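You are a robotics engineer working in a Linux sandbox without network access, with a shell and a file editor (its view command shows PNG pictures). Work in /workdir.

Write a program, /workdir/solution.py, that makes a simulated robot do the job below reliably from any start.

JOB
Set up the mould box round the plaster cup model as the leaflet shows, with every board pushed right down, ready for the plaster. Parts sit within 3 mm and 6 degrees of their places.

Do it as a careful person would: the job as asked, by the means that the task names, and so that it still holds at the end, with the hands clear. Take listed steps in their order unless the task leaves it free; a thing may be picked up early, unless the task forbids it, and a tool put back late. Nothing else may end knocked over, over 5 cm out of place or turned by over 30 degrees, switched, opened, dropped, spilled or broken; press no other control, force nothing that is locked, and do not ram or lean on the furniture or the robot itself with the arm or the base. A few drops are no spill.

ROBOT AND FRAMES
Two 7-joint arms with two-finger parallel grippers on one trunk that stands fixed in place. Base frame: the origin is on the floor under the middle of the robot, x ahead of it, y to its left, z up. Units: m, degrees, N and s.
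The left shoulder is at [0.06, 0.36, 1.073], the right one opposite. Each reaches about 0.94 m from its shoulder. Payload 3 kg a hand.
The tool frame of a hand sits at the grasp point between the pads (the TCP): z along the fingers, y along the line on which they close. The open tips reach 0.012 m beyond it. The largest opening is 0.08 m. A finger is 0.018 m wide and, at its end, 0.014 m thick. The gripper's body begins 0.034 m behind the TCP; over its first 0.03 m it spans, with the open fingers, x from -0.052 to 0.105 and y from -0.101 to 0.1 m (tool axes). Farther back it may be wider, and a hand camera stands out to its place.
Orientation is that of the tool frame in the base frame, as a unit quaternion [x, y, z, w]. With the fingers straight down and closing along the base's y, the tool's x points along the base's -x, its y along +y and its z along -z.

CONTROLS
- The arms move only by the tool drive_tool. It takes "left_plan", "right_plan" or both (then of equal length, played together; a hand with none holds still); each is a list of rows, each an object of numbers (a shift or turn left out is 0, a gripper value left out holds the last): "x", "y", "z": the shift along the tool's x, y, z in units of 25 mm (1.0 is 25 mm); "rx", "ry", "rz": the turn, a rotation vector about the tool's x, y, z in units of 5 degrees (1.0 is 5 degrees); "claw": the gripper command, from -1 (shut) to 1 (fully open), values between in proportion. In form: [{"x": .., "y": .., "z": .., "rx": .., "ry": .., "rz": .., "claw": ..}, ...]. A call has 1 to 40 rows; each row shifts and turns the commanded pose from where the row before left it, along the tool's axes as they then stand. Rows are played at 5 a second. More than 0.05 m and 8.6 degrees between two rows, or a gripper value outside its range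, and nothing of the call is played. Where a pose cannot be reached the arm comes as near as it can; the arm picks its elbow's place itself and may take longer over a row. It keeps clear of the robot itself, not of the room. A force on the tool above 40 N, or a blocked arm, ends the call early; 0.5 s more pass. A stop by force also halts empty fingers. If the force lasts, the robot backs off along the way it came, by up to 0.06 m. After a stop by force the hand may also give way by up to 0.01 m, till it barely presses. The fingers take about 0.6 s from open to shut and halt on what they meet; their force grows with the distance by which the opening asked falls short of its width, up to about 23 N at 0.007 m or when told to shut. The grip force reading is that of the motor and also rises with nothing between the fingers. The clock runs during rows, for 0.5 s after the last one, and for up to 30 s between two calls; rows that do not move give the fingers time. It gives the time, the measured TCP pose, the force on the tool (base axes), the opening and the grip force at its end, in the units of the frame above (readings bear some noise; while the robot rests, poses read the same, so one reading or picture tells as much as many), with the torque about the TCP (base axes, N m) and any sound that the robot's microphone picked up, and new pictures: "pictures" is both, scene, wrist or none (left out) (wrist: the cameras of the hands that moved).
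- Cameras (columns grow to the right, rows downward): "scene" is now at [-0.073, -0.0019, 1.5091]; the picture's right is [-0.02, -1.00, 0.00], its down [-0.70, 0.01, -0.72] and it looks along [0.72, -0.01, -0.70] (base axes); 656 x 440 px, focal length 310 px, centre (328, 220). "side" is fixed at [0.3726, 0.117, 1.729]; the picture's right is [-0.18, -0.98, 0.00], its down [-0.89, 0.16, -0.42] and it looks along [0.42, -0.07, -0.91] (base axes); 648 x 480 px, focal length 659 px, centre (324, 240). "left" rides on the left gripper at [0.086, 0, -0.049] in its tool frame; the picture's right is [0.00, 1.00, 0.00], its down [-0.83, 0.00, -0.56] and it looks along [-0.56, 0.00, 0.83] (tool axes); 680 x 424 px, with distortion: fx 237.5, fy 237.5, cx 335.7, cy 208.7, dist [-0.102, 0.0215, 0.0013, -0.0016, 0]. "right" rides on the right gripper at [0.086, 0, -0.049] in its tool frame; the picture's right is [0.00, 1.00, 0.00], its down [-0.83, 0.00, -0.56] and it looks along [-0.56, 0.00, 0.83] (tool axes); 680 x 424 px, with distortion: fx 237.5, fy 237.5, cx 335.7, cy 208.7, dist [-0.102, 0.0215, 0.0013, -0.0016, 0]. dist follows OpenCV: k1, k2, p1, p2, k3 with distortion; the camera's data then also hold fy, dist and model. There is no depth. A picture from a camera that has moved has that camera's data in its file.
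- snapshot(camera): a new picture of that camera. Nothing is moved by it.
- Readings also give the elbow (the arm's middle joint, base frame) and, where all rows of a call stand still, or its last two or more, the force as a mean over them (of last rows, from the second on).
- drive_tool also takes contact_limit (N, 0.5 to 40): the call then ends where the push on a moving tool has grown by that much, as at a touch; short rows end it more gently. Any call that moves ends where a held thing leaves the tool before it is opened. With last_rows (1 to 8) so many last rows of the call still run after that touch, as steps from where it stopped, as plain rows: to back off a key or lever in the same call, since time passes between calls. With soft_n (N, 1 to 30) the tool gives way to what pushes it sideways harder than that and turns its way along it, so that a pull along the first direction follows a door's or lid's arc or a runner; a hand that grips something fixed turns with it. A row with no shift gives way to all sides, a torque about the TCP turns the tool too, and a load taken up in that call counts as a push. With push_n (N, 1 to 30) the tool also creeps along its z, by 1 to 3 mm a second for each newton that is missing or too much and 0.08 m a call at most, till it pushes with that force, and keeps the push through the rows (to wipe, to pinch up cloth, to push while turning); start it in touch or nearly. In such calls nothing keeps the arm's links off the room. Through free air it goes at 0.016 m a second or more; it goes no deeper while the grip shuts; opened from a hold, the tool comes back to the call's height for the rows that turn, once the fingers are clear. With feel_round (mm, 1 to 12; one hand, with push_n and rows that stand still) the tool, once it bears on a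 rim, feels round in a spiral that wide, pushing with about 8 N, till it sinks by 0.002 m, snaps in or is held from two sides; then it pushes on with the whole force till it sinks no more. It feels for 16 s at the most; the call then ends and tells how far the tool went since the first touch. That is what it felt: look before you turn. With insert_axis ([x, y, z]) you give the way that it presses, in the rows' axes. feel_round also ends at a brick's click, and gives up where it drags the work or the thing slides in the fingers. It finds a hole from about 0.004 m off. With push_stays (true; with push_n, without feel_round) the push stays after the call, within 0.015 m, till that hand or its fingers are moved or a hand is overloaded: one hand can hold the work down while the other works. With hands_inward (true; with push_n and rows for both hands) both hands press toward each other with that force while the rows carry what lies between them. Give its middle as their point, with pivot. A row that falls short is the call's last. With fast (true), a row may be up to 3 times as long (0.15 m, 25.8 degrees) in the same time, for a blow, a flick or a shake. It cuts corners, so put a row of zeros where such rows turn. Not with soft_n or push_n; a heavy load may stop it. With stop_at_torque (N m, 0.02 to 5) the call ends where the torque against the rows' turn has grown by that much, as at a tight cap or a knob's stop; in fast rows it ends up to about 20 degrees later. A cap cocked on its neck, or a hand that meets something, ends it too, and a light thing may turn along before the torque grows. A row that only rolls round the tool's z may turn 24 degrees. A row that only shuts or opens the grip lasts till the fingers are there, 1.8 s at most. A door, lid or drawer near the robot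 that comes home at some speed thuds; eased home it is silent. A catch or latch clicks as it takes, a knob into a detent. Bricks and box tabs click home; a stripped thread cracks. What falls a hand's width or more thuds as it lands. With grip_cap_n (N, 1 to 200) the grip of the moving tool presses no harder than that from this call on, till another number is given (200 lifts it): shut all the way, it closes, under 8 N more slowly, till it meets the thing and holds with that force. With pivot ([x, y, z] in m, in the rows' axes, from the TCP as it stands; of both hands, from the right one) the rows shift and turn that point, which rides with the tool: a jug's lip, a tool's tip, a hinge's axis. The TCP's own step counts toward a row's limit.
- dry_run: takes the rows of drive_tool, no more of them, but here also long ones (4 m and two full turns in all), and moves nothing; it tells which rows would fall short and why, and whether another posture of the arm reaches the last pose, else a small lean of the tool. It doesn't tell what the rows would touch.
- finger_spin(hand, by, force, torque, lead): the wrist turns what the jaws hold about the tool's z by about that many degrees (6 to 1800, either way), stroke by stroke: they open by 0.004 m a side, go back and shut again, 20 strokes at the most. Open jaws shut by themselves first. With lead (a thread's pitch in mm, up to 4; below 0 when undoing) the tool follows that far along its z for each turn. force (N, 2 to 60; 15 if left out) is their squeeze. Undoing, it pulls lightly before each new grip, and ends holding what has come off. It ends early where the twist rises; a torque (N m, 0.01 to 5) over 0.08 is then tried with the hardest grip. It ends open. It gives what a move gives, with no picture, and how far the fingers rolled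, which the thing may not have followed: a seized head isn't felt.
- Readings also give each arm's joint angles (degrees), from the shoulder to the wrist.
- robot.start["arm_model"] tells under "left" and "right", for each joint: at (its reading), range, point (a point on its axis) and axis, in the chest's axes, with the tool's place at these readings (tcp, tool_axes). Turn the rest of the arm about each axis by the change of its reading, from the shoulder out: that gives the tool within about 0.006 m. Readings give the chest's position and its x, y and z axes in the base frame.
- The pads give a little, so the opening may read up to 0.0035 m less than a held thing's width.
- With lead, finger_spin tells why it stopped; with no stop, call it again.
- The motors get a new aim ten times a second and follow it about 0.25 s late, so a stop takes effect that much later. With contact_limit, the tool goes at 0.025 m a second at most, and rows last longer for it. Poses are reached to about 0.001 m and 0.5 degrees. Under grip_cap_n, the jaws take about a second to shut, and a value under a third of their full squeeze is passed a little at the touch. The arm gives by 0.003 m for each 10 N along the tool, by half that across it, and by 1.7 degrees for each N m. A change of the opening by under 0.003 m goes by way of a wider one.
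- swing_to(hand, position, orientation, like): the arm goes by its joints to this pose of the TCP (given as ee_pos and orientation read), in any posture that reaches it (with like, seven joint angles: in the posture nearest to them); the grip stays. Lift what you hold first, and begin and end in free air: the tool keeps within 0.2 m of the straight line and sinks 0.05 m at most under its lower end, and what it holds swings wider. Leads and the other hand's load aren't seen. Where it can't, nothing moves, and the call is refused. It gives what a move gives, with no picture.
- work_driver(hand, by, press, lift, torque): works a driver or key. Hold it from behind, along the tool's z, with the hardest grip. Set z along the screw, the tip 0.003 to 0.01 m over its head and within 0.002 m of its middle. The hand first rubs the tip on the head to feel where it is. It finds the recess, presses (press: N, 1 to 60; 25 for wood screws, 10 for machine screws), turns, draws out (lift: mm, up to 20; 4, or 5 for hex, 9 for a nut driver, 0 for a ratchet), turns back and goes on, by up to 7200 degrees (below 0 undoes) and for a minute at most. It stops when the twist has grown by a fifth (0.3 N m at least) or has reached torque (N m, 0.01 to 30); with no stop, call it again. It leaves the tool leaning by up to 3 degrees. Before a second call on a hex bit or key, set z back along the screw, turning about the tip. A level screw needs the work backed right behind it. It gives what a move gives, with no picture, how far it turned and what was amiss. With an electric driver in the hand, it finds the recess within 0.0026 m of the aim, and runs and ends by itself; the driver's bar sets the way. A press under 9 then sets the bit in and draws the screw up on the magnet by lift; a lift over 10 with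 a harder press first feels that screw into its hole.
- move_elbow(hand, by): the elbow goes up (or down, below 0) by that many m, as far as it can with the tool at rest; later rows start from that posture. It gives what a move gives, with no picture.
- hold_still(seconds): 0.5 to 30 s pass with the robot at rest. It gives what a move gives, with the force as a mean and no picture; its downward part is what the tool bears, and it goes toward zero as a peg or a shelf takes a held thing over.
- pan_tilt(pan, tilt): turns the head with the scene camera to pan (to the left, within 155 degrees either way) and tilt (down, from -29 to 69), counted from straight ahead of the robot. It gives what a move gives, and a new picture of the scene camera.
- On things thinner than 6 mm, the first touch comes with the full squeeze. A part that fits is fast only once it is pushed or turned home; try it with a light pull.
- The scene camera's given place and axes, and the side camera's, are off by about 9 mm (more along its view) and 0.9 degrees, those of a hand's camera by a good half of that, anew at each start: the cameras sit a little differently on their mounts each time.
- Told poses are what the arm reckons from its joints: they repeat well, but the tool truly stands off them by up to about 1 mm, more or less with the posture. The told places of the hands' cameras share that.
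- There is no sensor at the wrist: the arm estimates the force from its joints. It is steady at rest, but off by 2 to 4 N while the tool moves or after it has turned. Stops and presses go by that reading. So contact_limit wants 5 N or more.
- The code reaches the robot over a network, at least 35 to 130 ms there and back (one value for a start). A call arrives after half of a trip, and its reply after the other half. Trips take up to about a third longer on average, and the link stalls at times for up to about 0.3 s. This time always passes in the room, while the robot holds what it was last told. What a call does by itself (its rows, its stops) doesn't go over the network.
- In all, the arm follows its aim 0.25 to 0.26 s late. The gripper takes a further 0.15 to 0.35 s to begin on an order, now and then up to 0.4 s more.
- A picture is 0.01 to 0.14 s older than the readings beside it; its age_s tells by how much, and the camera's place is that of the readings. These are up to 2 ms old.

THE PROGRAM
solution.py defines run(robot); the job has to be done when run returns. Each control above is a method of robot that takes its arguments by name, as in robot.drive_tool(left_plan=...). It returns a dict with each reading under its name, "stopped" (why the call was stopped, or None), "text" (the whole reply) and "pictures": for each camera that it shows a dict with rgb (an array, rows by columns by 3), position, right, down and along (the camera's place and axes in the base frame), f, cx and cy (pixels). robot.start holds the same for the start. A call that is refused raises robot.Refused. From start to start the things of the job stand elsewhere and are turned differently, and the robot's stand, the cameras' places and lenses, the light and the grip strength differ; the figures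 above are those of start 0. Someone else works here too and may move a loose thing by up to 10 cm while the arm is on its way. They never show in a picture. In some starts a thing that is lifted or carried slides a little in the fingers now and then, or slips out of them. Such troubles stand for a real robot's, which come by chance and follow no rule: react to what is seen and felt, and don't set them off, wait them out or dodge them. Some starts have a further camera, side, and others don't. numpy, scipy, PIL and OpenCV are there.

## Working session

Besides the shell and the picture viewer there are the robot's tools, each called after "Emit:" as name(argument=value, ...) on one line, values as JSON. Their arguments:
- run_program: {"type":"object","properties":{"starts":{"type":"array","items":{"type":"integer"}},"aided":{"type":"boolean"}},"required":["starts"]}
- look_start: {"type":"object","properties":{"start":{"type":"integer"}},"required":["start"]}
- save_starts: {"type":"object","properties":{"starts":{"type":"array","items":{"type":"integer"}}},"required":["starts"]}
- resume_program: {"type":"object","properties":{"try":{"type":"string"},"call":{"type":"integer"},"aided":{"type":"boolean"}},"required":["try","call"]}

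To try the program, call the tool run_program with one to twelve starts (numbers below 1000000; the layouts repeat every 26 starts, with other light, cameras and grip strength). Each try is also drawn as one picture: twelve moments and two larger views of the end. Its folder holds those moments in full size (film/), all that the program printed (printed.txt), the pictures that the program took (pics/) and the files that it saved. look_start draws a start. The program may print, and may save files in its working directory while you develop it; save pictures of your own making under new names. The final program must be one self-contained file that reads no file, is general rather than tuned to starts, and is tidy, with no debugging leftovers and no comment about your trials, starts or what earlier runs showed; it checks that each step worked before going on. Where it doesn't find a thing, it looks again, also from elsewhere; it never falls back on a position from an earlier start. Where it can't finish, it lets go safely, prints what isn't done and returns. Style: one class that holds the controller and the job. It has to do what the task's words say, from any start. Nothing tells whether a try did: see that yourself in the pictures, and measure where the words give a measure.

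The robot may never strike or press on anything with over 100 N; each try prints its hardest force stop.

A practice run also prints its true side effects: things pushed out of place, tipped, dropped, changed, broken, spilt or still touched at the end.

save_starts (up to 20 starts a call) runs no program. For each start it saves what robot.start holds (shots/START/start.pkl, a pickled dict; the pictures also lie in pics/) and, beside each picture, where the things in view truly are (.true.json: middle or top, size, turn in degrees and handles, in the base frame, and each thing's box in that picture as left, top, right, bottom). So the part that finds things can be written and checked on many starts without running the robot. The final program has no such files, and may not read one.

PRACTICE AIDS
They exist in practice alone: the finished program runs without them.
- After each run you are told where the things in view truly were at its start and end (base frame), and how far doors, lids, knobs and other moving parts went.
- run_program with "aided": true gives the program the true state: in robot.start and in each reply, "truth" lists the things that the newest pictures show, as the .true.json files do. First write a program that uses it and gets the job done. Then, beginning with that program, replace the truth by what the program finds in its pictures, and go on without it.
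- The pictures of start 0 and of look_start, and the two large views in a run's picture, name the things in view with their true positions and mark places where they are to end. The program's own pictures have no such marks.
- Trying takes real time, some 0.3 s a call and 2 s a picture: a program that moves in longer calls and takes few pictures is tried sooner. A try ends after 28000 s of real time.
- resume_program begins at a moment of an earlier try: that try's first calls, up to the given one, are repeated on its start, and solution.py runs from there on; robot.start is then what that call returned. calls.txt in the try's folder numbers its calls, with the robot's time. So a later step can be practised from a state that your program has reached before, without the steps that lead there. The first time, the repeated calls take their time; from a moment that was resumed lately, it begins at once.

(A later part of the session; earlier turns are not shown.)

Emit:
run_program(starts=[104,105,106,107,108,109,110,111,112,113,114,115], aided=true)

```text
start 104: the program ran to its end; ended at 603 s after 440 calls; force stops 0; side effects: none; picture: runs/009_start104/film.png
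truly, at the start (base frame, m): casting plate middle [0.782, 0.047, 0.769], turned -91.0 degrees; mould key middle [0.647, 0.167, 0.748], turned -118.0 degrees; mould key middle [0.78, 0.175, 0.748], turned -90.0 degrees; mould key middle [0.853, 0.247, 0.748], turned -115.0 degrees; mould key middle [0.818, 0.172, 0.748], turned -67.0 degrees; pouring collar middle [0.761, 0.305, 0.746], turned -82.0 degrees; plaster cup model middle [0.622, 0.101, 0.766], turned -95.0 degrees; foot ring middle [0.63, 0.023, 0.745], turned -92.0 degrees; pale cottle board middle [0.758, -0.115, 0.788], turned -2.0 degrees; dark cottle board middle [0.757, -0.152, 0.788], turned -2.0 degrees; pale cottle board middle [0.755, -0.189, 0.788], turned -2.0 degrees; dark cottle board middle [0.754, -0.226, 0.788], turned -2.0 degrees; bridge bar middle [0.759, -0.078, 0.763], turned -2.0 degrees; colour pot middle [0.715, 0.392, 0.75], turned -84.0 degrees; board rack middle [0.757, -0.152, 0.751], turned -92.0 degrees; brown mailer right inner wall middle [0.697, 0.484, 0.741], turned to 0.0 degrees (shut 90.0, open 0.0)
truly, at the end (base frame, m): casting plate middle [0.67, 0.047, 0.769], turned -91.0 degrees; mould key middle [0.707, 0.009, 0.772], turned -103.0 degrees; mould key middle [0.633, 0.01, 0.772], turned -120.0 degrees; mould key middle [0.708, 0.083, 0.772], turned -159.0 degrees; mould key middle [0.634, 0.084, 0.772], turned -52.0 degrees; pouring collar middle [0.671, 0.046, 0.77], turned -112.0 degrees; plaster cup model middle [0.67, 0.046, 0.802], turned -154.0 degrees; foot ring middle [0.67, 0.046, 0.826], turned -151.0 degrees; pale cottle board middle [0.73, 0.046, 0.801], turned 89.0 degrees; dark cottle board middle [0.669, -0.013, 0.802], turned -1.0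 degrees; pale cottle board middle [0.611, 0.048, 0.801], turned 89.0 degrees; dark cottle board middle [0.671, 0.106, 0.802], turned -1.0 degrees; bridge bar middle [0.67, 0.047, 0.849], turned 89.0 degrees; brown mailer right front ear middle [0.615, 0.547, 0.741], turned to -0.0 degrees (shut 90.0, open 0.0); colour pot middle [0.715, 0.392, 0.75], turned -84.0 degrees; brown mailer right inner wall middle [0.697, 0.484, 0.741], turned to 0.0 degrees (shut 90.0, open 0.0)
truly, parts that move: brown mailer right inner wall turns from 90 (shut) to 0 (open) degrees: 0 at the start, 0 to 0 on the way, 0 at the end; brown mailer right front ear turns from 90 (shut) to 0 (open) degrees: -0 at the start, -0 to -0 on the way, -0 at the end

start 105: the program ran to its end; ended at 471 s after 333 calls; force stops 0; side effects: none; picture: runs/009_start105/film.png
truly, at the start (base frame, m): casting plate middle [0.79, 0.073, 0.769], turned -101.0 degrees; mould key middle [0.719, 0.254, 0.748], turned -71.0 degrees; mould key middle [0.86, 0.273, 0.748], turned -127.0 degrees; mould key middle [0.727, 0.212, 0.748], turned -98.0 degrees; mould key middle [0.885, 0.213, 0.748], turned -73.0 degrees; pouring collar middle [0.599, 0.184, 0.746], turned -87.0 degrees; plaster cup model middle [0.629, 0.106, 0.766], turned -80.0 degrees; foot ring middle [0.618, -0.041, 0.745], turned -75.0 degrees; pale cottle board middle [0.729, -0.12, 0.788], turned -8.0 degrees; dark cottle board middle [0.724, -0.157, 0.788], turned -8.0 degrees; pale cottle board middle [0.718, -0.194, 0.788], turned -8.0 degrees; dark cottle board middle [0.713, -0.23, 0.788], turned -8.0 degrees; bridge bar middle [0.734, -0.084, 0.763], turned -8.0 degrees; colour pot middle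 [0.715, 0.392, 0.75], turned -84.0 degrees; brown mailer right inner wall middle [0.697, 0.484, 0.741], turned to 0.0 degrees (shut 90.0, open 0.0); colour pot middle [0.805, 0.39, 0.75], turned -84.0 degrees
truly, at the end (base frame, m): casting plate middle [0.756, 0.095, 0.769], turned -101.0 degrees; mould key middle [0.785, 0.051, 0.772], turned -82.0 degrees; mould key middle [0.712, 0.066, 0.772], turned 132.0 degrees; mould key middle [0.799, 0.124, 0.772], turned -93.0 degrees; mould key middle [0.727, 0.139, 0.772], turned -54.0 degrees; pouring collar middle [0.756, 0.095, 0.77], turned -113.0 degrees; plaster cup model middle [0.63, 0.106, 0.766], turned -79.0 degrees; foot ring middle [0.618, -0.041, 0.745], turned -75.0 degrees; pale cottle board middle [0.729, -0.12, 0.788], turned -8.0 degrees; dark cottle board middle [0.724, -0.157, 0.788], turned -8.0 degrees; pale cottle board middle [0.718, -0.194, 0.788], turned -8.0 degrees; dark cottle board middle [0.713, -0.23, 0.788], turned -8.0 degrees; bridge bar middle [0.734, -0.084, 0.763], turned -8.0 degrees; brown mailer right front ear middle [0.615, 0.547, 0.741], turned to -0.0 degrees (shut 90.0, open 0.0); colour pot middle [0.715, 0.392, 0.75], turned -84.0 degrees; brown mailer right inner wall middle [0.697, 0.484, 0.741], turned to 0.0 degrees (shut 90.0, open 0.0)
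truly, parts that move: brown mailer right inner wall turns from 90 (shut) to 0 (open) degrees: 0 at the start, 0 to 0 on the way, 0 at the end; brown mailer right front ear turns from 90 (shut) to 0 (open) degrees: -0 at the start, -0 to -0 on the way, -0 at the end
Not finished: the cup could not be put in place

start 106: the program ran to its end; ended at 522 s after 366 calls; force stops 0; side effects: none; picture: runs/009_start106/film.png
truly, at the start (base frame, m): casting plate middle [0.796, 0.081, 0.769], turned -105.0 degrees; mould key middle [0.781, 0.281, 0.748], turned -117.0 degrees; mould key middle [0.722, 0.252, 0.748], turned -91.0 degrees; mould key middle [0.836, 0.238, 0.748], turned -86.0 degrees; mould key middle [0.781, 0.235, 0.748], turned -103.0 degrees; pouring collar middle [0.627, 0.174, 0.746], turned -82.0 degrees; plaster cup model middle [0.61, 0.087, 0.766], turned -90.0 degrees; foot ring middle [0.622, -0.024, 0.745], turned -112.0 degrees; pale cottle board middle [0.816, -0.12, 0.788], turned 3.0 degrees; dark cottle board middle [0.818, -0.157, 0.788], turned 3.0 degrees; pale cottle board middle [0.82, -0.194, 0.788], turned 3.0 degrees; dark cottle board middle [0.822, -0.231, 0.788], turned 3.0 degrees; bridge bar middle [0.814, -0.083, 0.763], turned 3.0 degrees; colour pot middle [0.715, 0.392, 0.75], turned -84.0 degrees
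truly, at the end (base frame, m): casting plate middle [0.672, 0.058, 0.769], turned -103.0 degrees; mould key middle [0.628, 0.03, 0.772], turned -175.0 degrees; mould key middle [0.716, 0.086, 0.772], turned -135.0 degrees; mould key middle [0.644, 0.103, 0.772], turned -86.0 degrees; mould key middle [0.7, 0.014, 0.772], turned -113.0 degrees; pouring collar middle [0.672, 0.058, 0.77], turned -121.0 degrees; plaster cup model middle [0.672, 0.058, 0.802], turned -109.0 degrees; foot ring middle [0.672, 0.058, 0.826], turned -90.0 degrees; pale cottle board middle [0.614, 0.072, 0.801], turned 77.0 degrees; dark cottle board middle [0.659, 0.0, 0.802], turned -13.0 degrees; pale cottle board middle [0.73, 0.046, 0.801], turned 77.0 degrees; dark cottle board middle [0.685, 0.116, 0.802], turned -13.0 degrees; bridge bar middle [0.672, 0.059, 0.849], turned 77.0 degrees; brown mailer right front ear middle [0.615, 0.547, 0.741], turned to -0.0 degrees (shut 90.0, open 0.0); colour pot middle [0.715, 0.392, 0.75], turned -84.0 degrees; brown mailer right inner wall middle [0.697, 0.484, 0.741], turned to 0.0 degrees (shut 90.0, open 0.0)
truly, parts that move: brown mailer right front ear turns from 90 (shut) to 0 (open) degrees: -0 at the start, -0 to -0 on the way, -0 at the end; brown mailer right inner wall turns from 90 (shut) to 0 (open) degrees: 0 at the start, 0 to 0 on the way, 0 at the end

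start 107: the program ran to its end; ended at 524 s after 373 calls; force stops 0; side effects: none; picture: runs/009_start107/film.png
truly, at the start (base frame, m): casting plate middle [0.798, 0.071, 0.769], turned -106.0 degrees; mould key middle [0.728, 0.246, 0.748], turned -92.0 degrees; mould key middle [0.773, 0.235, 0.748], turned -67.0 degrees; mould key middle [0.848, 0.223, 0.748], turned -73.0 degrees; mould key middle [0.855, 0.263, 0.748], turned -119.0 degrees; pouring collar middle [0.727, 0.316, 0.746], turned -113.0 degrees; plaster cup model middle [0.616, 0.092, 0.766], turned -86.0 degrees; foot ring middle [0.627, 0.011, 0.745], turned -64.0 degrees; pale cottle board middle [0.747, -0.116, 0.788], turned 7.0 degrees; dark cottle board middle [0.752, -0.153, 0.788], turned 7.0 degrees; pale cottle board middle [0.756, -0.189, 0.788], turned 7.0 degrees; dark cottle board middle [0.761, -0.226, 0.788], turned 7.0 degrees; bridge bar middle [0.743, -0.079, 0.763], turned 7.0 degrees; colour pot middle [0.715, 0.392, 0.75], turned -84.0 degrees; board rack middle [0.752, -0.153, 0.751], turned -83.0 degrees; colour pot middle [0.805, 0.39, 0.75], turned -84.0 degrees
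truly, at the end (base frame, m): casting plate middle [0.667, 0.058, 0.769], turned -98.0 degrees; mould key middle [0.709, 0.089, 0.772], turned -130.0 degrees; mould key middle [0.698, 0.016, 0.772], turned -77.0 degrees; mould key middle [0.625, 0.027, 0.772], turned -140.0 degrees; mould key middle [0.635, 0.101, 0.772], turned -158.0 degrees; pouring collar middle [0.667, 0.058, 0.77], turned -152.0 degrees; plaster cup model middle [0.666, 0.058, 0.802], turned -108.0 degrees; foot ring middle [0.666, 0.058, 0.826], turned -26.0 degrees; pale cottle board middle [0.726, 0.05, 0.801], turned 82.0 degrees; dark cottle board middle [0.658, -0.001, 0.801], turned -8.0 degrees; pale cottle board middle [0.608, 0.067, 0.801], turned 82.0 degrees; dark cottle board middle [0.675, 0.117, 0.802], turned 172.0 degrees; bridge bar middle [0.667, 0.058, 0.849], turned 82.0 degrees; brown mailer right front ear middle [0.615, 0.547, 0.741], turned to -0.0 degrees (shut 90.0, open 0.0); colour pot middle [0.715, 0.392, 0.75], turned -84.0 degrees; brown mailer right inner wall middle [0.697, 0.484, 0.741], turned to 0.0 degrees (shut 90.0, open 0.0)
truly, parts that move: brown mailer right front ear turns from 90 (shut) to 0 (open) degrees: -0 at the start, -0 to -0 on the way, -0 at the end; brown mailer right inner wall turns from 90 (shut) to 0 (open) degrees: 0 at the start, 0 to 0 on the way, 0 at the end

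start 108: the program ran to its end; ended at 619 s after 435 calls; force stops 0; side effects: none; picture: runs/009_start108/film.png
truly, at the start (base frame, m): casting plate middle [0.807, 0.093, 0.769], turned -84.0 degrees; mould key middle [0.793, 0.281, 0.748], turned -61.0 degrees; mould key middle [0.676, 0.182, 0.748], turned -121.0 degrees; mould key middle [0.746, 0.265, 0.748], turned -72.0 degrees; mould key middle [0.845, 0.226, 0.748], turned -84.0 degrees; pouring collar middle [0.668, 0.276, 0.746], turned -116.0 degrees; plaster cup model middle [0.615, 0.103, 0.766], turned -72.0 degrees; foot ring middle [0.643, -0.054, 0.745], turned -81.0 degrees; pale cottle board middle [0.832, -0.096, 0.788], turned -9.0 degrees; dark cottle board middle [0.826, -0.133, 0.788], turned -9.0 degrees; pale cottle board middle [0.82, -0.169, 0.788], turned -9.0 degrees; dark cottle board middle [0.814, -0.206, 0.788], turned -9.0 degrees; bridge bar middle [0.838, -0.06, 0.763], turned -9.0 degrees; colour pot middle [0.715, 0.392, 0.75], turned -84.0 degrees; brown mailer right inner wall middle [0.697, 0.484, 0.741], turned to 0.0 degrees (shut 90.0, open 0.0); colour pot middle [0.805, 0.39, 0.75], turned -84.0 degrees
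truly, at the end (base frame, m): casting plate middle [0.664, 0.05, 0.769], turned -87.0 degrees; mould key middle [0.703, 0.016, 0.772], turned -86.0 degrees; mould key middle [0.629, 0.011, 0.772], turned -132.0 degrees; mould key middle [0.699, 0.089, 0.772], turned -99.0 degrees; mould key middle [0.625, 0.085, 0.772], turned -112.0 degrees; pouring collar middle [0.664, 0.05, 0.77], turned -127.0 degrees; plaster cup model middle [0.664, 0.05, 0.802], turned -127.0 degrees; foot ring middle [0.664, 0.05, 0.826], turned -78.0 degrees; pale cottle board middle [0.604, 0.047, 0.801], turned 93.0 degrees; dark cottle board middle [0.667, -0.009, 0.801], turned 4.0 degrees; pale cottle board middle [0.789, 0.052, 0.757], turned 93.0 degrees; dark cottle board middle [0.66, 0.11, 0.801], turned 3.0 degrees; bridge bar middle [0.664, 0.05, 0.849], turned -87.0 degrees; brown mailer right front ear middle [0.615, 0.547, 0.741], turned to -0.0 degrees (shut 90.0, open 0.0); colour pot middle [0.715, 0.392, 0.75], turned -84.0 degrees; brown mailer right inner wall middle [0.697, 0.484, 0.741], turned to 0.0 degrees (shut 90.0, open 0.0)
truly, parts that move: brown mailer right inner wall turns from 90 (shut) to 0 (open) degrees: 0 at the start, 0 to 0 on the way, 0 at the end; brown mailer right front ear turns from 90 (shut) to 0 (open) degrees: -0 at the start, -0 to -0 on the way, -0 at the end

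start 109: the program ran to its end; ended at 833 s after 581 calls; force stops 0; side effects: none; picture: runs/009_start109/film.png
truly, at the start (base frame, m): casting plate middle [0.812, 0.08, 0.769], turned -88.0 degrees; mould key middle [0.642, 0.174, 0.748], turned -104.0 degrees; mould key middle [0.777, 0.206, 0.748], turned -63.0 degrees; mould key middle [0.855, 0.253, 0.748], turned -100.0 degrees; mould key middle [0.904, 0.216, 0.748], turned -107.0 degrees; pouring collar middle [0.65, 0.26, 0.746], turned -87.0 degrees; plaster cup model middle [0.646, 0.095, 0.766], turned -96.0 degrees; foot ring middle [0.634, 0.021, 0.745], turned -96.0 degrees; pale cottle board middle [0.77, -0.114, 0.788], turned 2.0 degrees; dark cottle board middle [0.771, -0.151, 0.788], turned 2.0 degrees; pale cottle board middle [0.772, -0.188, 0.788], turned 2.0 degrees; dark cottle board middle [0.774, -0.225, 0.788], turned 2.0 degrees; bridge bar middle [0.768, -0.077, 0.763], turned 2.0 degrees; board rack middle [0.771, -0.151, 0.751], turned -88.0 degrees; colour pot middle [0.715, 0.392, 0.75], turned -84.0 degrees; colour pot middle [0.805, 0.39, 0.75], turned -84.0 degrees
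truly, at the end (base frame, m): casting plate middle [0.673, 0.041, 0.769], turned -92.0 degrees; mould key middle [0.709, 0.003, 0.772], turned -76.0 degrees; mould key middle [0.712, 0.077, 0.772], turned -65.0 degrees; mould key middle [0.635, 0.005, 0.772], turned -177.0 degrees; mould key middle [0.638, 0.079, 0.772], turned -80.0 degrees; pouring collar middle [0.674, 0.041, 0.77], turned -104.0 degrees; plaster cup model middle [0.673, 0.04, 0.802], turned -81.0 degrees; foot ring middle [0.673, 0.041, 0.826], turned -80.0 degrees; pale cottle board middle [0.733, 0.039, 0.801], turned 88.0 degrees; dark cottle board middle [0.671, -0.019, 0.802], turned -2.0 degrees; pale cottle board middle [0.614, 0.043, 0.801], turned 88.0 degrees; dark cottle board middle [0.676, 0.1, 0.801], turned -2.0 degrees; bridge bar middle [0.674, 0.041, 0.849], turned 88.0 degrees; brown mailer right front ear middle [0.616, 0.547, 0.741], turned to -0.0 degrees (shut 90.0, open 0.0); colour pot middle [0.715, 0.392, 0.75], turned -84.0 degrees; brown mailer right inner wall middle [0.697, 0.484, 0.741], turned to 0.0 degrees (shut 90.0, open 0.0)
truly, parts that move: brown mailer right front ear turns from 90 (shut) to 0 (open) degrees: -0 at the start, -0 to -0 on the way, -0 at the end; brown mailer right inner wall turns from 90 (shut) to 0 (open) degrees: 0 at the start, 0 to 0 on the way, 0 at the end

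start 110: the program ran to its end; ended at 683 s after 469 calls; force stops 0; side effects: none; picture: runs/009_start110/film.png
truly, at the start (base frame, m): casting plate middle [0.8, 0.05, 0.769], turned -91.0 degrees; mould key middle [0.762, 0.285, 0.748], turned -50.0 degrees; mould key middle [0.727, 0.196, 0.748], turned -73.0 degrees; mould key middle [0.837, 0.236, 0.748], turned -85.0 degrees; mould key middle [0.8, 0.171, 0.748], turned -93.0 degrees; pouring collar middle [0.622, 0.23, 0.746], turned -64.0 degrees; plaster cup model middle [0.651, 0.116, 0.766], turned -82.0 degrees; foot ring middle [0.613, 0.034, 0.745], turned -86.0 degrees; pale cottle board middle [0.83, -0.121, 0.788], turned -9.0 degrees; dark cottle board middle [0.824, -0.158, 0.788], turned -9.0 degrees; pale cottle board middle [0.819, -0.194, 0.788], turned -9.0 degrees; dark cottle board middle [0.813, -0.231, 0.788], turned -9.0 degrees; bridge bar middle [0.835, -0.085, 0.763], turned -9.0 degrees; colour pot middle [0.715, 0.392, 0.75], turned -84.0 degrees; board rack middle [0.824, -0.158, 0.751], turned -99.0 degrees; brown mailer right inner wall middle [0.697, 0.484, 0.741], turned to 0.0 degrees (shut 90.0, open 0.0)
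truly, at the end (base frame, m): casting plate middle [0.671, 0.043, 0.769], turned -94.0 degrees; mould key middle [0.711, 0.077, 0.772], turned 5.0 degrees; mould key middle [0.631, 0.009, 0.772], turned -91.0 degrees; mould key middle [0.705, 0.004, 0.772], turned -72.0 degrees; mould key middle [0.637, 0.083, 0.772], turned -68.0 degrees; pouring collar middle [0.671, 0.043, 0.77], turned -83.0 degrees; plaster cup model middle [0.671, 0.043, 0.802], turned -127.0 degrees; foot ring middle [0.671, 0.043, 0.826], turned -72.0 degrees; pale cottle board middle [0.612, 0.048, 0.801], turned 86.0 degrees; dark cottle board middle [0.667, -0.016, 0.802], turned -4.0 degrees; pale cottle board middle [0.731, 0.039, 0.801], turned 86.0 degrees; dark cottle board middle [0.676, 0.103, 0.801], turned -4.0 degrees; bridge bar middle [0.672, 0.044, 0.849], turned -95.0 degrees; brown mailer right front ear middle [0.615, 0.547, 0.741], turned to -0.0 degrees (shut 90.0, open 0.0); colour pot middle [0.715, 0.392, 0.75], turned -84.0 degrees; brown mailer right inner wall middle [0.697, 0.484, 0.741], turned to 0.0 degrees (shut 90.0, open 0.0)
truly, parts that move: brown mailer right inner wall turns from 90 (shut) to 0 (open) degrees: 0 at the start, 0 to 0 on the way, 0 at the end; brown mailer right front ear turns from 90 (shut) to 0 (open) degrees: -0 at the start, -0 to -0 on the way, -0 at the end

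start 111: the program ran to its end; ended at 634 s after 450 calls; force stops 0; side effects: none; picture: runs/009_start111/film.png
truly, at the start (base frame, m): casting plate middle [0.783, 0.06, 0.769], turned -95.0 degrees; mould key middle [0.741, 0.27, 0.748], turned -123.0 degrees; mould key middle [0.78, 0.25, 0.748], turned -95.0 degrees; mould key middle [0.785, 0.203, 0.748], turned -67.0 degrees; mould key middle [0.867, 0.199, 0.748], turned -63.0 degrees; pouring collar middle [0.645, 0.233, 0.746], turned -95.0 degrees; plaster cup model middle [0.618, 0.102, 0.766], turned -107.0 degrees; foot ring middle [0.625, 0.011, 0.745], turned -109.0 degrees; pale cottle board middle [0.796, -0.123, 0.788], turned 7.0 degrees; dark cottle board middle [0.8, -0.159, 0.788], turned 7.0 degrees; pale cottle board middle [0.805, -0.196, 0.788], turned 7.0 degrees; dark cottle board middle [0.809, -0.233, 0.788], turned 7.0 degrees; bridge bar middle [0.791, -0.086, 0.763], turned 7.0 degrees; board rack middle [0.8, -0.159, 0.751], turned -83.0 degrees; colour pot middle [0.715, 0.392, 0.75], turned -84.0 degrees; colour pot middle [0.805, 0.39, 0.75], turned -84.0 degrees
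truly, at the end (base frame, m): casting plate middle [0.667, 0.056, 0.769], turned -102.0 degrees; mould key middle [0.711, 0.085, 0.772], turned -180.0 degrees; mould key middle [0.696, 0.013, 0.772], turned -105.0 degrees; mould key middle [0.623, 0.028, 0.772], turned -82.0 degrees; mould key middle [0.638, 0.1, 0.772], turned -61.0 degrees; pouring collar middle [0.667, 0.056, 0.77], turned -121.0 degrees; plaster cup model middle [0.667, 0.056, 0.802], turned -142.0 degrees; foot ring middle [0.667, 0.056, 0.826], turned -160.0 degrees; pale cottle board middle [0.725, 0.044, 0.801], turned 79.0 degrees; dark cottle board middle [0.655, -0.002, 0.802], turned -11.0 degrees; pale cottle board middle [0.609, 0.068, 0.801], turned 78.0 degrees; dark cottle board middle [0.679, 0.114, 0.801], turned 169.0 degrees; bridge bar middle [0.667, 0.056, 0.849], turned 78.0 degrees; brown mailer right front ear middle [0.616, 0.547, 0.741], turned to -0.0 degrees (shut 90.0, open 0.0); colour pot middle [0.715, 0.392, 0.75], turned -84.0 degrees; brown mailer right inner wall middle [0.697, 0.484, 0.741], turned to 0.0 degrees (shut 90.0, open 0.0)
truly, parts that move: brown mailer right front ear turns from 90 (shut) to 0 (open) degrees: -0 at the start, -0 to -0 on the way, -0 at the end; brown mailer right inner wall turns from 90 (shut) to 0 (open) degrees: 0 at the start, 0 to 0 on the way, 0 at the end

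start 112: the program ran to its end; ended at 708 s after 499 calls; force stops 0; side effects: none; picture: runs/009_start112/film.png
truly, at the start (base frame, m): casting plate middle [0.833, 0.063, 0.769], turned -84.0 degrees; mould key middle [0.634, 0.208, 0.748], turned -77.0 degrees; mould key middle [0.704, 0.168, 0.748], turned -119.0 degrees; mould key middle [0.738, 0.227, 0.748], turned -117.0 degrees; mould key middle [0.851, 0.288, 0.748], turned -90.0 degrees; pouring collar middle [0.748, 0.306, 0.746], turned -122.0 degrees; plaster cup model middle [0.618, 0.089, 0.766], turned -111.0 degrees; foot ring middle [0.601, 0.014, 0.745], turned -56.0 degrees; pale cottle board middle [0.785, -0.114, 0.788], turned 3.0 degrees; dark cottle board middle [0.787, -0.151, 0.788], turned 3.0 degrees; pale cottle board middle [0.789, -0.188, 0.788], turned 3.0 degrees; dark cottle board middle [0.791, -0.225, 0.788], turned 3.0 degrees; bridge bar middle [0.783, -0.077, 0.763], turned 3.0 degrees; colour pot middle [0.715, 0.392, 0.75], turned -84.0 degrees; board rack middle [0.787, -0.151, 0.751], turned -87.0 degrees; colour pot middle [0.805, 0.39, 0.75], turned -84.0 degrees
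truly, at the end (base frame, m): casting plate middle [0.672, 0.035, 0.769], turned -84.0 degrees; mould key middle [0.713, 0.003, 0.772], turned -70.0 degrees; mould key middle [0.639, -0.006, 0.772], turned -112.0 degrees; mould key middle [0.705, 0.076, 0.772], turned -140.0 degrees; mould key middle [0.631, 0.068, 0.772], turned -114.0 degrees; pouring collar middle [0.672, 0.035, 0.77], turned -144.0 degrees; plaster cup model middle [0.672, 0.035, 0.802], turned -164.0 degrees; foot ring middle [0.672, 0.035, 0.826], turned -64.0 degrees; pale cottle board middle [0.731, 0.042, 0.801], turned 96.0 degrees; dark cottle board middle [0.679, -0.024, 0.801], turned 6.0 degrees; pale cottle board middle [0.613, 0.028, 0.801], turned 96.0 degrees; dark cottle board middle [0.665, 0.094, 0.801], turned 6.0 degrees; bridge bar middle [0.672, 0.035, 0.849], turned 97.0 degrees; brown mailer right front ear middle [0.615, 0.547, 0.741], turned to -0.0 degrees (shut 90.0, open 0.0); colour pot middle [0.715, 0.392, 0.75], turned -84.0 degrees; brown mailer right inner wall middle [0.697, 0.484, 0.741], turned to 0.0 degrees (shut 90.0, open 0.0)
truly, parts that move: brown mailer right front ear turns from 90 (shut) to 0 (open) degrees: -0 at the start, -0 to -0 on the way, -0 at the end; brown mailer right inner wall turns from 90 (shut) to 0 (open) degrees: 0 at the start, 0 to 0 on the way, 0 at the end

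start 113: the program ran to its end; ended at 589 s after 407 calls; force stops 0; side effects: none; picture: runs/009_start113/film.png
truly, at the start (base frame, m): casting plate middle [0.786, 0.093, 0.769], turned -83.0 degrees; mould key middle [0.815, 0.277, 0.748], turned -72.0 degrees; mould key middle [0.717, 0.246, 0.748], turned -113.0 degrees; mould key middle [0.797, 0.224, 0.748], turned -53.0 degrees; mould key middle [0.876, 0.279, 0.748], turned -65.0 degrees; pouring collar middle [0.648, 0.277, 0.746], turned -80.0 degrees; plaster cup model middle [0.611, 0.104, 0.766], turned -75.0 degrees; foot ring middle [0.624, -0.018, 0.745], turned -63.0 degrees; pale cottle board middle [0.747, -0.105, 0.788], turned -4.0 degrees; dark cottle board middle [0.744, -0.142, 0.788], turned -4.0 degrees; pale cottle board middle [0.742, -0.179, 0.788], turned -4.0 degrees; dark cottle board middle [0.74, -0.216, 0.788], turned -4.0 degrees; bridge bar middle [0.749, -0.069, 0.763], turned -4.0 degrees; colour pot middle [0.715, 0.392, 0.75], turned -84.0 degrees; brown mailer right inner wall middle [0.697, 0.484, 0.741], turned to 0.0 degrees (shut 90.0, open 0.0); brown mailer right front ear middle [0.616, 0.547, 0.741], turned to -0.0 degrees (shut 90.0, open 0.0)
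truly, at the end (base frame, m): casting plate middle [0.657, 0.05, 0.769], turned -70.0 degrees; mould key middle [0.679, 0.098, 0.772], turned -98.0 degrees; mould key middle [0.704, 0.029, 0.772], turned -106.0 degrees; mould key middle [0.609, 0.072, 0.772], turned -19.0 degrees; mould key middle [0.635, 0.003, 0.772], turned -13.0 degrees; pouring collar middle [0.657, 0.05, 0.77], turned -78.0 degrees; plaster cup model middle [0.656, 0.05, 0.802], turned -139.0 degrees; foot ring middle [0.656, 0.05, 0.826], turned -45.0 degrees; pale cottle board middle [0.712, 0.071, 0.801], turned 110.0 degrees; dark cottle board middle [0.677, -0.006, 0.802], turned 20.0 degrees; pale cottle board middle [0.601, 0.03, 0.801], turned 110.0 degrees; dark cottle board middle [0.636, 0.106, 0.801], turned 20.0 degrees; bridge bar middle [0.657, 0.05, 0.849], turned 110.0 degrees; brown mailer right front ear middle [0.616, 0.547, 0.741], turned to -0.0 degrees (shut 90.0, open 0.0); colour pot middle [0.715, 0.392, 0.75], turned -84.0 degrees; brown mailer right inner wall middle [0.697, 0.484, 0.741], turned to 0.0 degrees (shut 90.0, open 0.0)
truly, parts that move: brown mailer right inner wall turns from 90 (shut) to 0 (open) degrees: 0 at the start, 0 to 0 on the way, 0 at the end; brown mailer right front ear turns from 90 (shut) to 0 (open) degrees: -0 at the start, -0 to -0 on the way, -0 at the end

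start 114: the program ran to its end; ended at 566 s after 383 calls; force stops 0; side effects: none; picture: runs/009_start114/film.png
truly, at the start (base frame, m): casting plate middle [0.794, 0.096, 0.769], turned -89.0 degrees; mould key middle [0.74, 0.212, 0.748], turned -90.0 degrees; mould key middle [0.777, 0.226, 0.748], turned -103.0 degrees; mould key middle [0.783, 0.278, 0.748], turned -119.0 degrees; mould key middle [0.87, 0.276, 0.748], turned -78.0 degrees; pouring collar middle [0.702, 0.284, 0.746], turned -87.0 degrees; plaster cup model middle [0.658, 0.101, 0.766], turned -92.0 degrees; foot ring middle [0.584, 0.065, 0.745], turned -94.0 degrees; pale cottle board middle [0.825, -0.114, 0.788], turned -39.0 degrees; dark cottle board middle [0.801, -0.143, 0.788], turned -39.0 degrees; pale cottle board middle [0.778, -0.171, 0.788], turned -39.0 degrees; dark cottle board middle [0.755, -0.2, 0.788], turned -39.0 degrees; bridge bar middle [0.848, -0.085, 0.763], turned -39.0 degrees; board rack middle [0.801, -0.143, 0.751], turned -129.0 degrees; colour pot middle [0.715, 0.392, 0.75], turned -84.0 degrees; brown mailer right inner wall middle [0.697, 0.484, 0.741], turned to 0.0 degrees (shut 90.0, open 0.0)
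truly, at the end (base frame, m): casting plate middle [0.66, 0.059, 0.769], turned -101.0 degrees; mould key middle [0.617, 0.03, 0.772], turned -76.0 degrees; mould key middle [0.704, 0.088, 0.772], turned -69.0 degrees; mould key middle [0.689, 0.016, 0.772], turned -112.0 degrees; mould key middle [0.631, 0.103, 0.772], turned -120.0 degrees; pouring collar middle [0.661, 0.059, 0.77], turned -129.0 degrees; plaster cup model middle [0.66, 0.059, 0.802], turned -136.0 degrees; foot ring middle [0.66, 0.059, 0.826], turned -108.0 degrees; pale cottle board middle [0.602, 0.07, 0.801], turned -101.0 degrees; dark cottle board middle [0.795, -0.136, 0.788], turned -39.0 degrees; pale cottle board middle [0.718, 0.047, 0.801], turned -101.0 degrees; dark cottle board middle [0.755, -0.2, 0.788], turned -39.0 degrees; bridge bar middle [0.848, -0.085, 0.763], turned -39.0 degrees; brown mailer right front ear middle [0.615, 0.547, 0.741], turned to -0.0 degrees (shut 90.0, open 0.0); colour pot middle [0.715, 0.392, 0.75], turned -84.0 degrees; brown mailer right inner wall middle [0.697, 0.484, 0.741], turned to 0.0 degrees (shut 90.0, open 0.0)
truly, parts that move: brown mailer right inner wall turns from 90 (shut) to 0 (open) degrees: 0 at the start, 0 to 0 on the way, 0 at the end; brown mailer right front ear turns from 90 (shut) to 0 (open) degrees: -0 at the start, -0 to -0 on the way, -0 at the end
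Not finished: the dark could not be put in place

start 115: the program ran to its end; ended at 736 s after 554 calls; force stops 2, the hardest at 51 N; side effects: none; picture: runs/009_start115/film.png
truly, at the start (base frame, m): casting plate middle [0.79, 0.064, 0.769], turned -85.0 degrees; mould key middle [0.746, 0.21, 0.748], turned -67.0 degrees; mould key middle [0.741, 0.257, 0.748], turned -122.0 degrees; mould key middle [0.819, 0.26, 0.748], turned -72.0 degrees; mould key middle [0.882, 0.276, 0.748], turned -93.0 degrees; pouring collar middle [0.674, 0.217, 0.746], turned -96.0 degrees; plaster cup model middle [0.612, 0.095, 0.766], turned -98.0 degrees; foot ring middle [0.654, 0.032, 0.745], turned -87.0 degrees; pale cottle board middle [0.818, -0.125, 0.788], turned 8.0 degrees; dark cottle board middle [0.823, -0.161, 0.788], turned 8.0 degrees; pale cottle board middle [0.828, -0.198, 0.788], turned 8.0 degrees; dark cottle board middle [0.833, -0.235, 0.788], turned 8.0 degrees; bridge bar middle [0.813, -0.088, 0.763], turned 8.0 degrees; board rack middle [0.823, -0.161, 0.751], turned -82.0 degrees; colour pot middle [0.715, 0.392, 0.75], turned -84.0 degrees; brown mailer right inner wall middle [0.697, 0.484, 0.741], turned to 0.0 degrees (shut 90.0, open 0.0)
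truly, at the end (base frame, m): casting plate middle [0.676, 0.033, 0.769], turned -93.0 degrees; mould key middle [0.711, -0.006, 0.772], turned -59.0 degrees; mould key middle [0.715, 0.068, 0.772], turned -154.0 degrees; mould key middle [0.637, -0.003, 0.772], turned -118.0 degrees; mould key middle [0.642, 0.072, 0.772], turned -157.0 degrees; pouring collar middle [0.677, 0.032, 0.77], turned -110.0 degrees; plaster cup model middle [0.676, 0.033, 0.802], turned -125.0 degrees; foot ring middle [0.676, 0.033, 0.826], turned -156.0 degrees; pale cottle board middle [0.617, 0.036, 0.801], turned 87.0 degrees; dark cottle board middle [0.673, -0.027, 0.801], turned -3.0 degrees; pale cottle board middle [0.736, 0.03, 0.801], turned 87.0 degrees; dark cottle board middle [0.679, 0.092, 0.801], turned -3.0 degrees; bridge bar middle [0.838, -0.044, 0.757], turned 13.0 degrees; brown mailer right front ear middle [0.616, 0.547, 0.741], turned to -0.0 degrees (shut 90.0, open 0.0); colour pot middle [0.715, 0.392, 0.75], turned -84.0 degrees; brown mailer right inner wall middle [0.697, 0.484, 0.741], turned to 0.0 degrees (shut 90.0, open 0.0)
truly, parts that move: brown mailer right inner wall turns from 90 (shut) to 0 (open) degrees: 0 at the start, 0 to 0 on the way, 0 at the end; brown mailer right front ear turns from 90 (shut) to 0 (open) degrees: -0 at the start, -0 to -0 on the way, -0 at the end
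Not finished: the bar could not be put in place
```

```bash
cd /workdir; for s in 105 108; do echo == $s; grep -v '^ *\[view' runs/009_start$s/notes.txt | grep -v 'held\|plate True\|taken\|grasp\|hover.*\[' | cut -c1-170 | tail -n +4 | awk '/STEP (cup|pale)/{p=1} p' | head -60; done
```

```text
== 105
 182  246.1 STEP cup ('left', 0.020703779199727903, ([-0.  ,  0.  ,  0.02]), 7.016709298534876e-15)
 197  270.7 put back [-0.0003 -0.0002  0.0001]
 213  286.7 survey {} [0.7553 0.0954]
 213  286.7 STEP cup ('left', 0.020640827549422345, ([-0.  ,  0.  ,  0.02]), 7.016709298534876e-15)
 228  317.1   ! drive_tool stopped in row 16 (left hand): the force on the tool changed by as much as was asked; the 
 228  317.1 put back [-0.0002  0.0003 -0.0002]
 243  331.9 survey {} [0.7556 0.0951]
 243  331.9 STEP cup ('left', 0.020609512898482122, ([-0.  ,  0.  ,  0.02]), 7.016709298534876e-15)
 256  359.8   ! drive_tool stopped in row 16 (left hand): the force on the tool changed by as much as was asked; the 
 256  359.8 put back [0. 0. 0.]
 271  374.6 survey {} [0.7554 0.0949]
 271  374.6 STEP cup ('left', 0.020646380404485434, ([-0.  ,  0.  ,  0.02]), 7.016709298534876e-15)
 286  403.6 put back [-0.0007  0.0008 -0.0001]
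 302  419.8 survey {} [0.7559 0.0949]
 302  419.8 STEP cup ('left', 0.020645195745786906, ([-0.  ,  0.  ,  0.02]), 7.016709298534876e-15)
 317  449.3 put back [-0.0001  0.0008 -0.0001]
 332  464.0 survey {} [0.7564 0.0956]
== 108
 143  206.1 STEP cup ('left', 0.040207553934902, ([-0.  ,  0.  ,  0.02]), 7.016709298534876e-15)
 159  229.6   ! drive_tool stopped in row 12 (left hand): the force on the tool changed by as much as was asked; the 
 159  229.6 PUSH 0 True 0.0006 before [ 0.0002 -0.0004  0.0004] [ 0.2253 -0.0475 -0.1557] after [-0.0002 -0.0007] [ 0.4 -1.5  1.2]
 163  232.4 in place cup [0.0004 0.    ] 1.0000 48 1.0
 163  232.4 verified True
 163  232.4 slide cup top [-0.036 -0.006  0.   ] ('left', 5.2770920063333854e-05)
 169  243.3 slid [ 7.8 -0.2  0.3]
 172  246.5 STEP ring ('left', 0.3435421497521622, ([-0.   ,  0.   ,  0.014]), 7.016709298534876e-15)
 189  268.5   ! drive_tool stopped in row 7 (left hand): the force on the tool changed by as much as was asked; the c
 189  268.5 PUSH 0 True 0.0003 before [ 0.0001 -0.0002  0.    ] [ 0.0195 -0.0632  0.1734] after [-0.0002 -0.0001] [-1.2  1.7  0.8]
 193  271.9 in place ring [ 0.0003 -0.    ] 0.9643 27 1.0
 193  271.9 verified True
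 193  271.9 slide cup top [-0.054 -0.018  0.   ] ('left', 8.37885640400124e-05)
 199  282.9 slid [ 9.3  4.  -0.1]
 203  287.7 STEP pale ('right', 2.1745485653113645, ([-0.   ,  0.   ,  0.079]), 7.016709298534876e-15)
 218  315.4 PUSH 0 False 0.0003 before [ 0.0003 -0.0002 -0.0003] [0.0594 0.0896 0.2623] after [-0.0003 -0.0001] [-0.9 -2.   5.3]
 225  324.5 pressed -0.0002 [ 0.1 -1.  12.8]
 229  328.3 in place pale [-0.      0.0002] 0.9573 157 1.0
 229  328.3 verified True
 229  328.3 STEP pale ('right', 2.503462175147768, ([-0.0004,  0.    ,  0.0804]), 9.999999999999995)
 243  351.5 PUSH 0 False -0.0001 before [ 0.0005 -0.0002 -0.0003] [ 0.3297  0.0477 -0.1041] after [ 0.0002 -0.0001] [-1.1 -2.4  5.2]
 250  360.9 pressed -0.0003 [-0.8 -1.4 12.5]
 254  364.6 in place pale [-0.     -0.0001] 0.9573 157 1.0
 254  364.6 verified True
 254  364.6 STEP dark ('right', 0.41483971020371835, ([-0.018,  0.   ,  0.079]), 7.016709298534876e-15)
 269  391.2   ! drive_tool stopped in row 24 (right hand): the force on the tool changed by as much as was asked; the
 269  391.2 PUSH 0 True 0.0354 before [0.0005 0.     0.0003] [ 0.1019 -0.251   0.1945] after [ 0.0005 -0.0004] [-1.1 -0.1  1.3]
 271  392.6 plate False [0. 0. 0.] 0.0000
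 274  397.2   ! drive_tool stopped in row 7 (right hand): the force on the tool changed by as much as was asked; the 
 274  397.2 PUSH 1 True 0.0358 before [-0.0002  0.0005  0.0003] [-0.1273 -0.3296  0.0322] after [-0.0009 -0.0002] [-0.4 -0.2  2. ]
 276  398.5 plate False [0. 0. 0.] 0.0000
 279  403.3   ! drive_tool stopped in row 7 (right hand): the force on the tool changed by as much as was asked; the 
 279  403.3 PUSH 2 True 0.0364 before [-0.0002 -0.0001 -0.0005] [-0.0209 -0.1861  0.1501] after [-0.0008 -0.0007] [-1.3 -1.1  2.3]
 281  404.6 plate False [0. 0. 0.] 0.0000
 283  408.3   ! drive_tool stopped in row 7 (right hand): the force on the tool changed by as much as was asked; the 
 283  408.3 PUSH 3 True 0.0359 before [ 0.0003  0.0006 -0.0003] [-0.3273 -0.0695  0.012 ] after [ 0.0001 -0.0005] [-1.1 -0.7  2.2]
 285  409.7 plate False [0. 0. 0.] 0.0000
 288  414.4   ! drive_tool stopped in row 7 (right hand): the force on the tool changed by as much as was asked; the 
 288  414.4 PUSH 4 True 0.0365 before [ 0.0001  0.0004 -0.0003] [-0.033  -0.0479  0.2246] after [-0.0009  0.0004] [ 0.8 -1.3  0.6]
 290  415.8 plate False [0. 0. 0.] 0.0000
 294  421.7   ! drive_tool stopped in row 7 (right hand): the force on the tool changed by as much as was asked; the 
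 294  421.7 PUSH 5 True 0.0372 before [-0.0006 -0.0001  0.0004] [-0.0329 -0.0123  0.0534] after [-0.0013 -0.0005] [-0.6  0.1  1.9]
 296  423.1 plate False [0. 0. 0.] 0.0000
 299  427.8   ! drive_tool stopped in row 7 (right hand): the force on the tool changed by as much as was asked; the 
 299  427.8 PUSH 6 True 0.0376 before [-0.0001  0.0003 -0.0003] [0.1932 0.1821 0.0062] after [-0.0008  0.0001] [-0.7  0.3  1.6]
 301  429.1 plate False [0. 0. 0.] 0.0000
 305  435.0   ! drive_tool stopped in row 8 (right hand): the force on the tool changed by as much as was asked; the 
 305  435.0 PUSH 7 True 0.0357 before [ 0.0002  0.0003 -0.0003] [-0.1673 -0.2852  0.026 ] after [-0.0005 -0.0002] [-0.5  3.1  0.3]
 307  436.4 plate False [0. 0. 0.] 0.0000
 309  440.5   ! drive_tool stopped in row 7 (right hand): the force on the tool changed by as much as was asked; the 
 309  440.5 PUSH 8 True 0.0362 before [-0.0002 -0.     -0.0003] [ 0.0859 -0.0088  0.1732] after [-0.0004 -0.0002] [-0.8  3.4  1.9]
 311  441.9 plate False [0. 0. 0.] 0.0000
 315  449.4   ! drive_tool stopped in row 16 (right hand): the force on the tool changed by as much as was asked; the
 315  449.4 PUSH 9 True 0.0102 before [ 0.0006 -0.0005  0.    ] [ 0.3297 -0.2488 -0.0205] after [ 0.0017 -0.001 ] [-3.  -3.   0.4]
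 317  450.8 plate False [0. 0. 0.] 0.0000
 320  455.9   ! drive_tool stopped in row 8 (right hand): the force on the tool changed by as much as was asked; the 
 320  455.9 PUSH 10 True 0.0089 before [0.0001 0.0001 0.0003] [-0.1279 -0.1112 -0.2746] after [-0.0017 -0.0009] [-0.2  0.2  1.2]
 322  457.3 plate False [0. 0. 0.] 0.0000
 325  462.4 PUSH 11 False 0.0001 before [-0.0005 -0.0001 -0.0003] [-0.1321  0.2024  0.0856] after [-0.0014  0.001 ] [ 0.8 -1.2  5.9]
 332  471.5 pressed -0.0005 [-1.2 -0.9 12. ]
```

```bash
cd /workdir && for s in 104 105 106 107 108 109 110 111 112 113 114 115; do echo "== $s: $(grep -c PUSH runs/009_start$s/notes.txt) pushes; $(grep -c survey runs/009_start$s/notes.txt) surveys; $(grep -c 'put back' runs/009_start$s/notes.txt) put back; $(grep -c LOST runs/009_start$s/notes.txt) lost; $(grep -c 'hover.*None' runs/009_start$s/notes.txt) hoverNone; $(grep -c 'verified False' runs/009_start$s/notes.txt) unverified; $(grep -c 'plate False' runs/009_start$s/notes.txt) plateFalse; $(grep -c 'calibrated.*False' runs/009_start$s/notes.txt) calFalse; $(grep -c ' slide ' runs/009_start$s/notes.txt) slides"; done; grep -h '  !' runs/009*/notes.txt | cut -c13-150 | sed 's/row [0-9]*/row N/; s/left\|right/H/' | sort | uniq -c | sort -rn | head -20
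```

```text
== 104: 27 pushes; 2 surveys; 1 put back; 0 lost; 0 hoverNone; 0 unverified; 7 plateFalse; 0 calFalse; 2 slides
== 105: 11 pushes; 6 surveys; 5 put back; 0 lost; 0 hoverNone; 0 unverified; 0 plateFalse; 0 calFalse; 1 slides
== 106: 18 pushes; 1 surveys; 0 put back; 0 lost; 0 hoverNone; 0 unverified; 0 plateFalse; 0 calFalse; 3 slides
== 107: 17 pushes; 2 surveys; 0 put back; 0 lost; 0 hoverNone; 0 unverified; 1 plateFalse; 0 calFalse; 2 slides
== 108: 25 pushes; 2 surveys; 1 put back; 0 lost; 0 hoverNone; 0 unverified; 11 plateFalse; 0 calFalse; 3 slides
== 109: 43 pushes; 4 surveys; 3 put back; 0 lost; 0 hoverNone; 0 unverified; 10 plateFalse; 0 calFalse; 3 slides
== 110: 21 pushes; 4 surveys; 3 put back; 0 lost; 0 hoverNone; 0 unverified; 0 plateFalse; 0 calFalse; 2 slides
== 111: 32 pushes; 1 surveys; 0 put back; 0 lost; 0 hoverNone; 0 unverified; 7 plateFalse; 0 calFalse; 2 slides
== 112: 21 pushes; 5 surveys; 4 put back; 0 lost; 0 hoverNone; 0 unverified; 2 plateFalse; 0 calFalse; 2 slides
== 113: 25 pushes; 1 surveys; 0 put back; 0 lost; 0 hoverNone; 0 unverified; 0 plateFalse; 0 calFalse; 3 slides
== 114: 22 pushes; 6 surveys; 0 put back; 0 lost; 4 hoverNone; 0 unverified; 0 plateFalse; 0 calFalse; 2 slides
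== 115: 18 pushes; 17 surveys; 0 put back; 0 lost; 1 hoverNone; 0 unverified; 2 plateFalse; 0 calFalse; 2 slides
     67   ! drive_tool stopped in row N (H hand): the force on the tool changed by as much as was asked; the 
     55   ! drive_tool stopped in row N (H hand): the force on the tool changed by as much as was asked; the c
     14   ! drive_tool stopped in row N (H hand): the force on the tool changed by as much as was asked; the
      2   ! drive_tool stopped in row N (H hand): the held thing left the tool; the commanded pose is now the
      1   ! drive_tool stopped in row N (H hand): the held thing left the tool; the commanded pose is now the 
      1   ! drive_tool stopped in row N (H hand): the force on the tool passed its limit at 51 N (the readings
      1   ! drive_tool stopped in row N (H hand): the force on the tool passed its limit at 44 N (the readings
```

```bash
cd /workdir && cat > dev/pushes.py <<'E'
import sys,glob,re
for d in sorted(glob.glob(f'/workdir/runs/{int(sys.argv[1]):03d}_start*'), key=lambda d:int(d.split('start')[1])):
    out=[]
    for l in open(d+'/notes.txt'):
        w=l.split()
        if len(w)<3 or w[0]=='[view': continue
        if w[2]=='STEP': out.append(' '+w[3][:3]+('-' if w[4]=='None' else ''))
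        elif w[2]=='PUSH': out.append(',%.0f'%(1000*float(w[5])) if float(w[5])>.002 else '.')
        elif w[2]=='put': out.append('<BACK>')
        elif w[2]=='survey': out.append('<S%s>'%('' if w[3]=='{}' else '!'))
        elif w[2]=='LOST': out.append('<LOST>')
        elif 'left the tool' in l: out.append('<LEFT>')
        elif 'passed its limit' in l: out.append('<40N>')
        elif w[2]=='hover' and w[4]=='None': out.append('<noHover>')
        elif w[2]=='verified' and w[3]=='False': out.append('<UNVER>')
        elif w[2]=='slide': out.append(' ~')
        elif w[2].isupper() and w[2].isalpha(): out.append('<%s>'%w[2])
    print(d.split('start')[1], ''.join(out))
E
python dev/pushes.py 9; echo; grep -B6 -A1 'put back' runs/009_start1{05,08,09,10,12}/notes.txt | grep 'held\|taken' | cut -d/ -f2- | sed 's/notes.txt//' | cut -c1-120 | head -30
```

```text
104 <S> ~ key,5. key. key. key. col,32. cup. rin. ~ pal. pal. dar,4,3. dar,3,5,3,2,5,4,8,7,8,6,6<BACK><S> dar. bar.
105 <S> ~ key. key,5,6,5,6,6. key. key. col,31. cup<BACK><S> cup<BACK><S> cup<BACK><S> cup<BACK><S> cup<BACK><S>
106 <S> ~ key,6,5,5. key. key. key. col. cup. ~ rin. ~ pal. pal. dar. dar,36,36,36. bar.
107 <S> ~ key,5. key. key. key. col<LEFT><S> col. cup. rin. ~ pal. pal. dar,3,3,4,4. dar. bar.
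108 <S> ~ key. key. key. key. col. cup. ~ rin. ~ pal. pal. dar,35,36,36,36,36,37,38,36,36,10,9. dar,36,28<BACK><S> dar. bar.
109 <S> ~ ~ key,4<BACK><S> key. key,5,5,6. key,6,6,7. key. col. cup. rin. ~ pal. pal. dar,5,6,5,4. dar,4,4,6,4,5,6,6,5,5,4,7<BACK><S> dar,5,6,8,5,6,8<BACK><S> dar,4,5,6. bar.
110 <S> ~ key<BACK><S> key,5<BACK><S> key,5<BACK><S> key. key. key. key. col. cup. rin. ~ pal,3,3,4,3,3,4,3. pal. dar. dar. bar.
111 <S> ~ key,5,5,7,5,6. key. key. key. col. cup. rin. ~ pal,4. pal. dar,3. dar,40,4,4,4,4,4,3,4,3,3,5,3,4. bar.
112 <S> ~ key,6,5,6. key,4,5,5. key. key. col. cup<BACK><S> cup<BACK><S> cup<BACK><S> cup<BACK><S> cup. rin. ~ pal. pal. dar,4,4,8. dar. bar.
113 <S> ~ key,5. key. key. key. col. cup. ~ rin. ~ pal. pal. dar. dar,40. bar,4,4,4,5,4,4,4,5,5,4,5.
114 <S> ~ key. key. key,6. key. col. cup. rin. ~ pal,3,2,3. pal,6,6,6,6,6,7,5,8,5. dar<LEFT><S> dar<noHover><S> dar<noHover><S> dar<noHover><S> dar<noHover><S>
115 <S> ~ key. key. key. key. col. cup<noHover><S> cup. rin. ~ pal. pal. dar,3,4,3,3,4,3,3. dar. bar<LEFT><S!><S!><40N><S!><S!><S!><40N><S!><S!><S!><S!><S!><S!><S!><S!><S!><S!>

009_start105/- 191  258.9 taken [ 0.0006 -0.0007] 0.4500
009_start105/- 194  263.6 held [-0.0002  0.0002] 0.4474 0.0515
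009_start105/- 221  304.3 taken [ 0.0005 -0.0006] 0.5128
009_start105/- 224  308.9 held [-0.0001  0.0002] 0.4474 0.0515
009_start105/- 250  347.9 taken [ 0.0004 -0.0003] 0.4737
009_start105/- 253  352.5 held [-0.0001  0.0002] 0.4474 0.0515
009_start105/- 279  390.9 taken [ 0.0002 -0.0005] 0.5385
009_start105/- 282  395.5 held [-0.0002  0.0002] 0.4474 0.0515
009_start105/- 311  437.6 taken [ 0.0011 -0.0007] 0.4500
009_start105/- 314  442.2 held [-0.0001  0.0002] 0.4474 0.0515
009_start108/- 361  510.6 held [-0.003  -0.0002  0.003   0.0078  0.0062 -0.0094] 0.4604 0.0087
009_start109/-  69  123.5 held [0.0045 0.0001] 0.7037 0.0180
009_start109/- 430  622.8 held [-0.0015 -0.0001  0.0023  0.0005 -0.0171 -0.0024] 0.6024 0.0086
009_start109/- 497  712.4 held [-0.0036 -0.0001  0.0024  0.0002  0.01   -0.0025] 0.5946 0.0086
009_start110/-  54   93.4 held [ 0.0006 -0.0001] 0.8846 0.0174
009_start110/-  56   95.2 held [0.0027 0.0003] 0.7692 0.0174
009_start110/-  93  151.9 held [0. 0.] 0.0000 0.0174
009_start110/- 130  208.6 held [0. 0.] 0.0000 0.0174
009_start112/- 187  254.1 taken [ 0.0005 -0.0003] 0.4000
009_start112/- 190  259.1 held [-0. -0.] 0.4390 0.0522
009_start112/- 215  299.0 taken [-0.     -0.0002] 0.4390
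009_start112/- 218  303.9 held [-0.0004  0.0001] 0.4286 0.0522
009_start112/- 246  347.0 held [-0.0005  0.0001] 0.4524 0.0522
009_start112/- 248  348.4 held [-0.0005  0.0001] 0.4286 0.0522
009_start112/- 277  392.2 held [ 0. -0.] 0.4634 0.0520
009_start112/- 279  393.5 held [ 0.     -0.0001] 0.4390 0.0520
```

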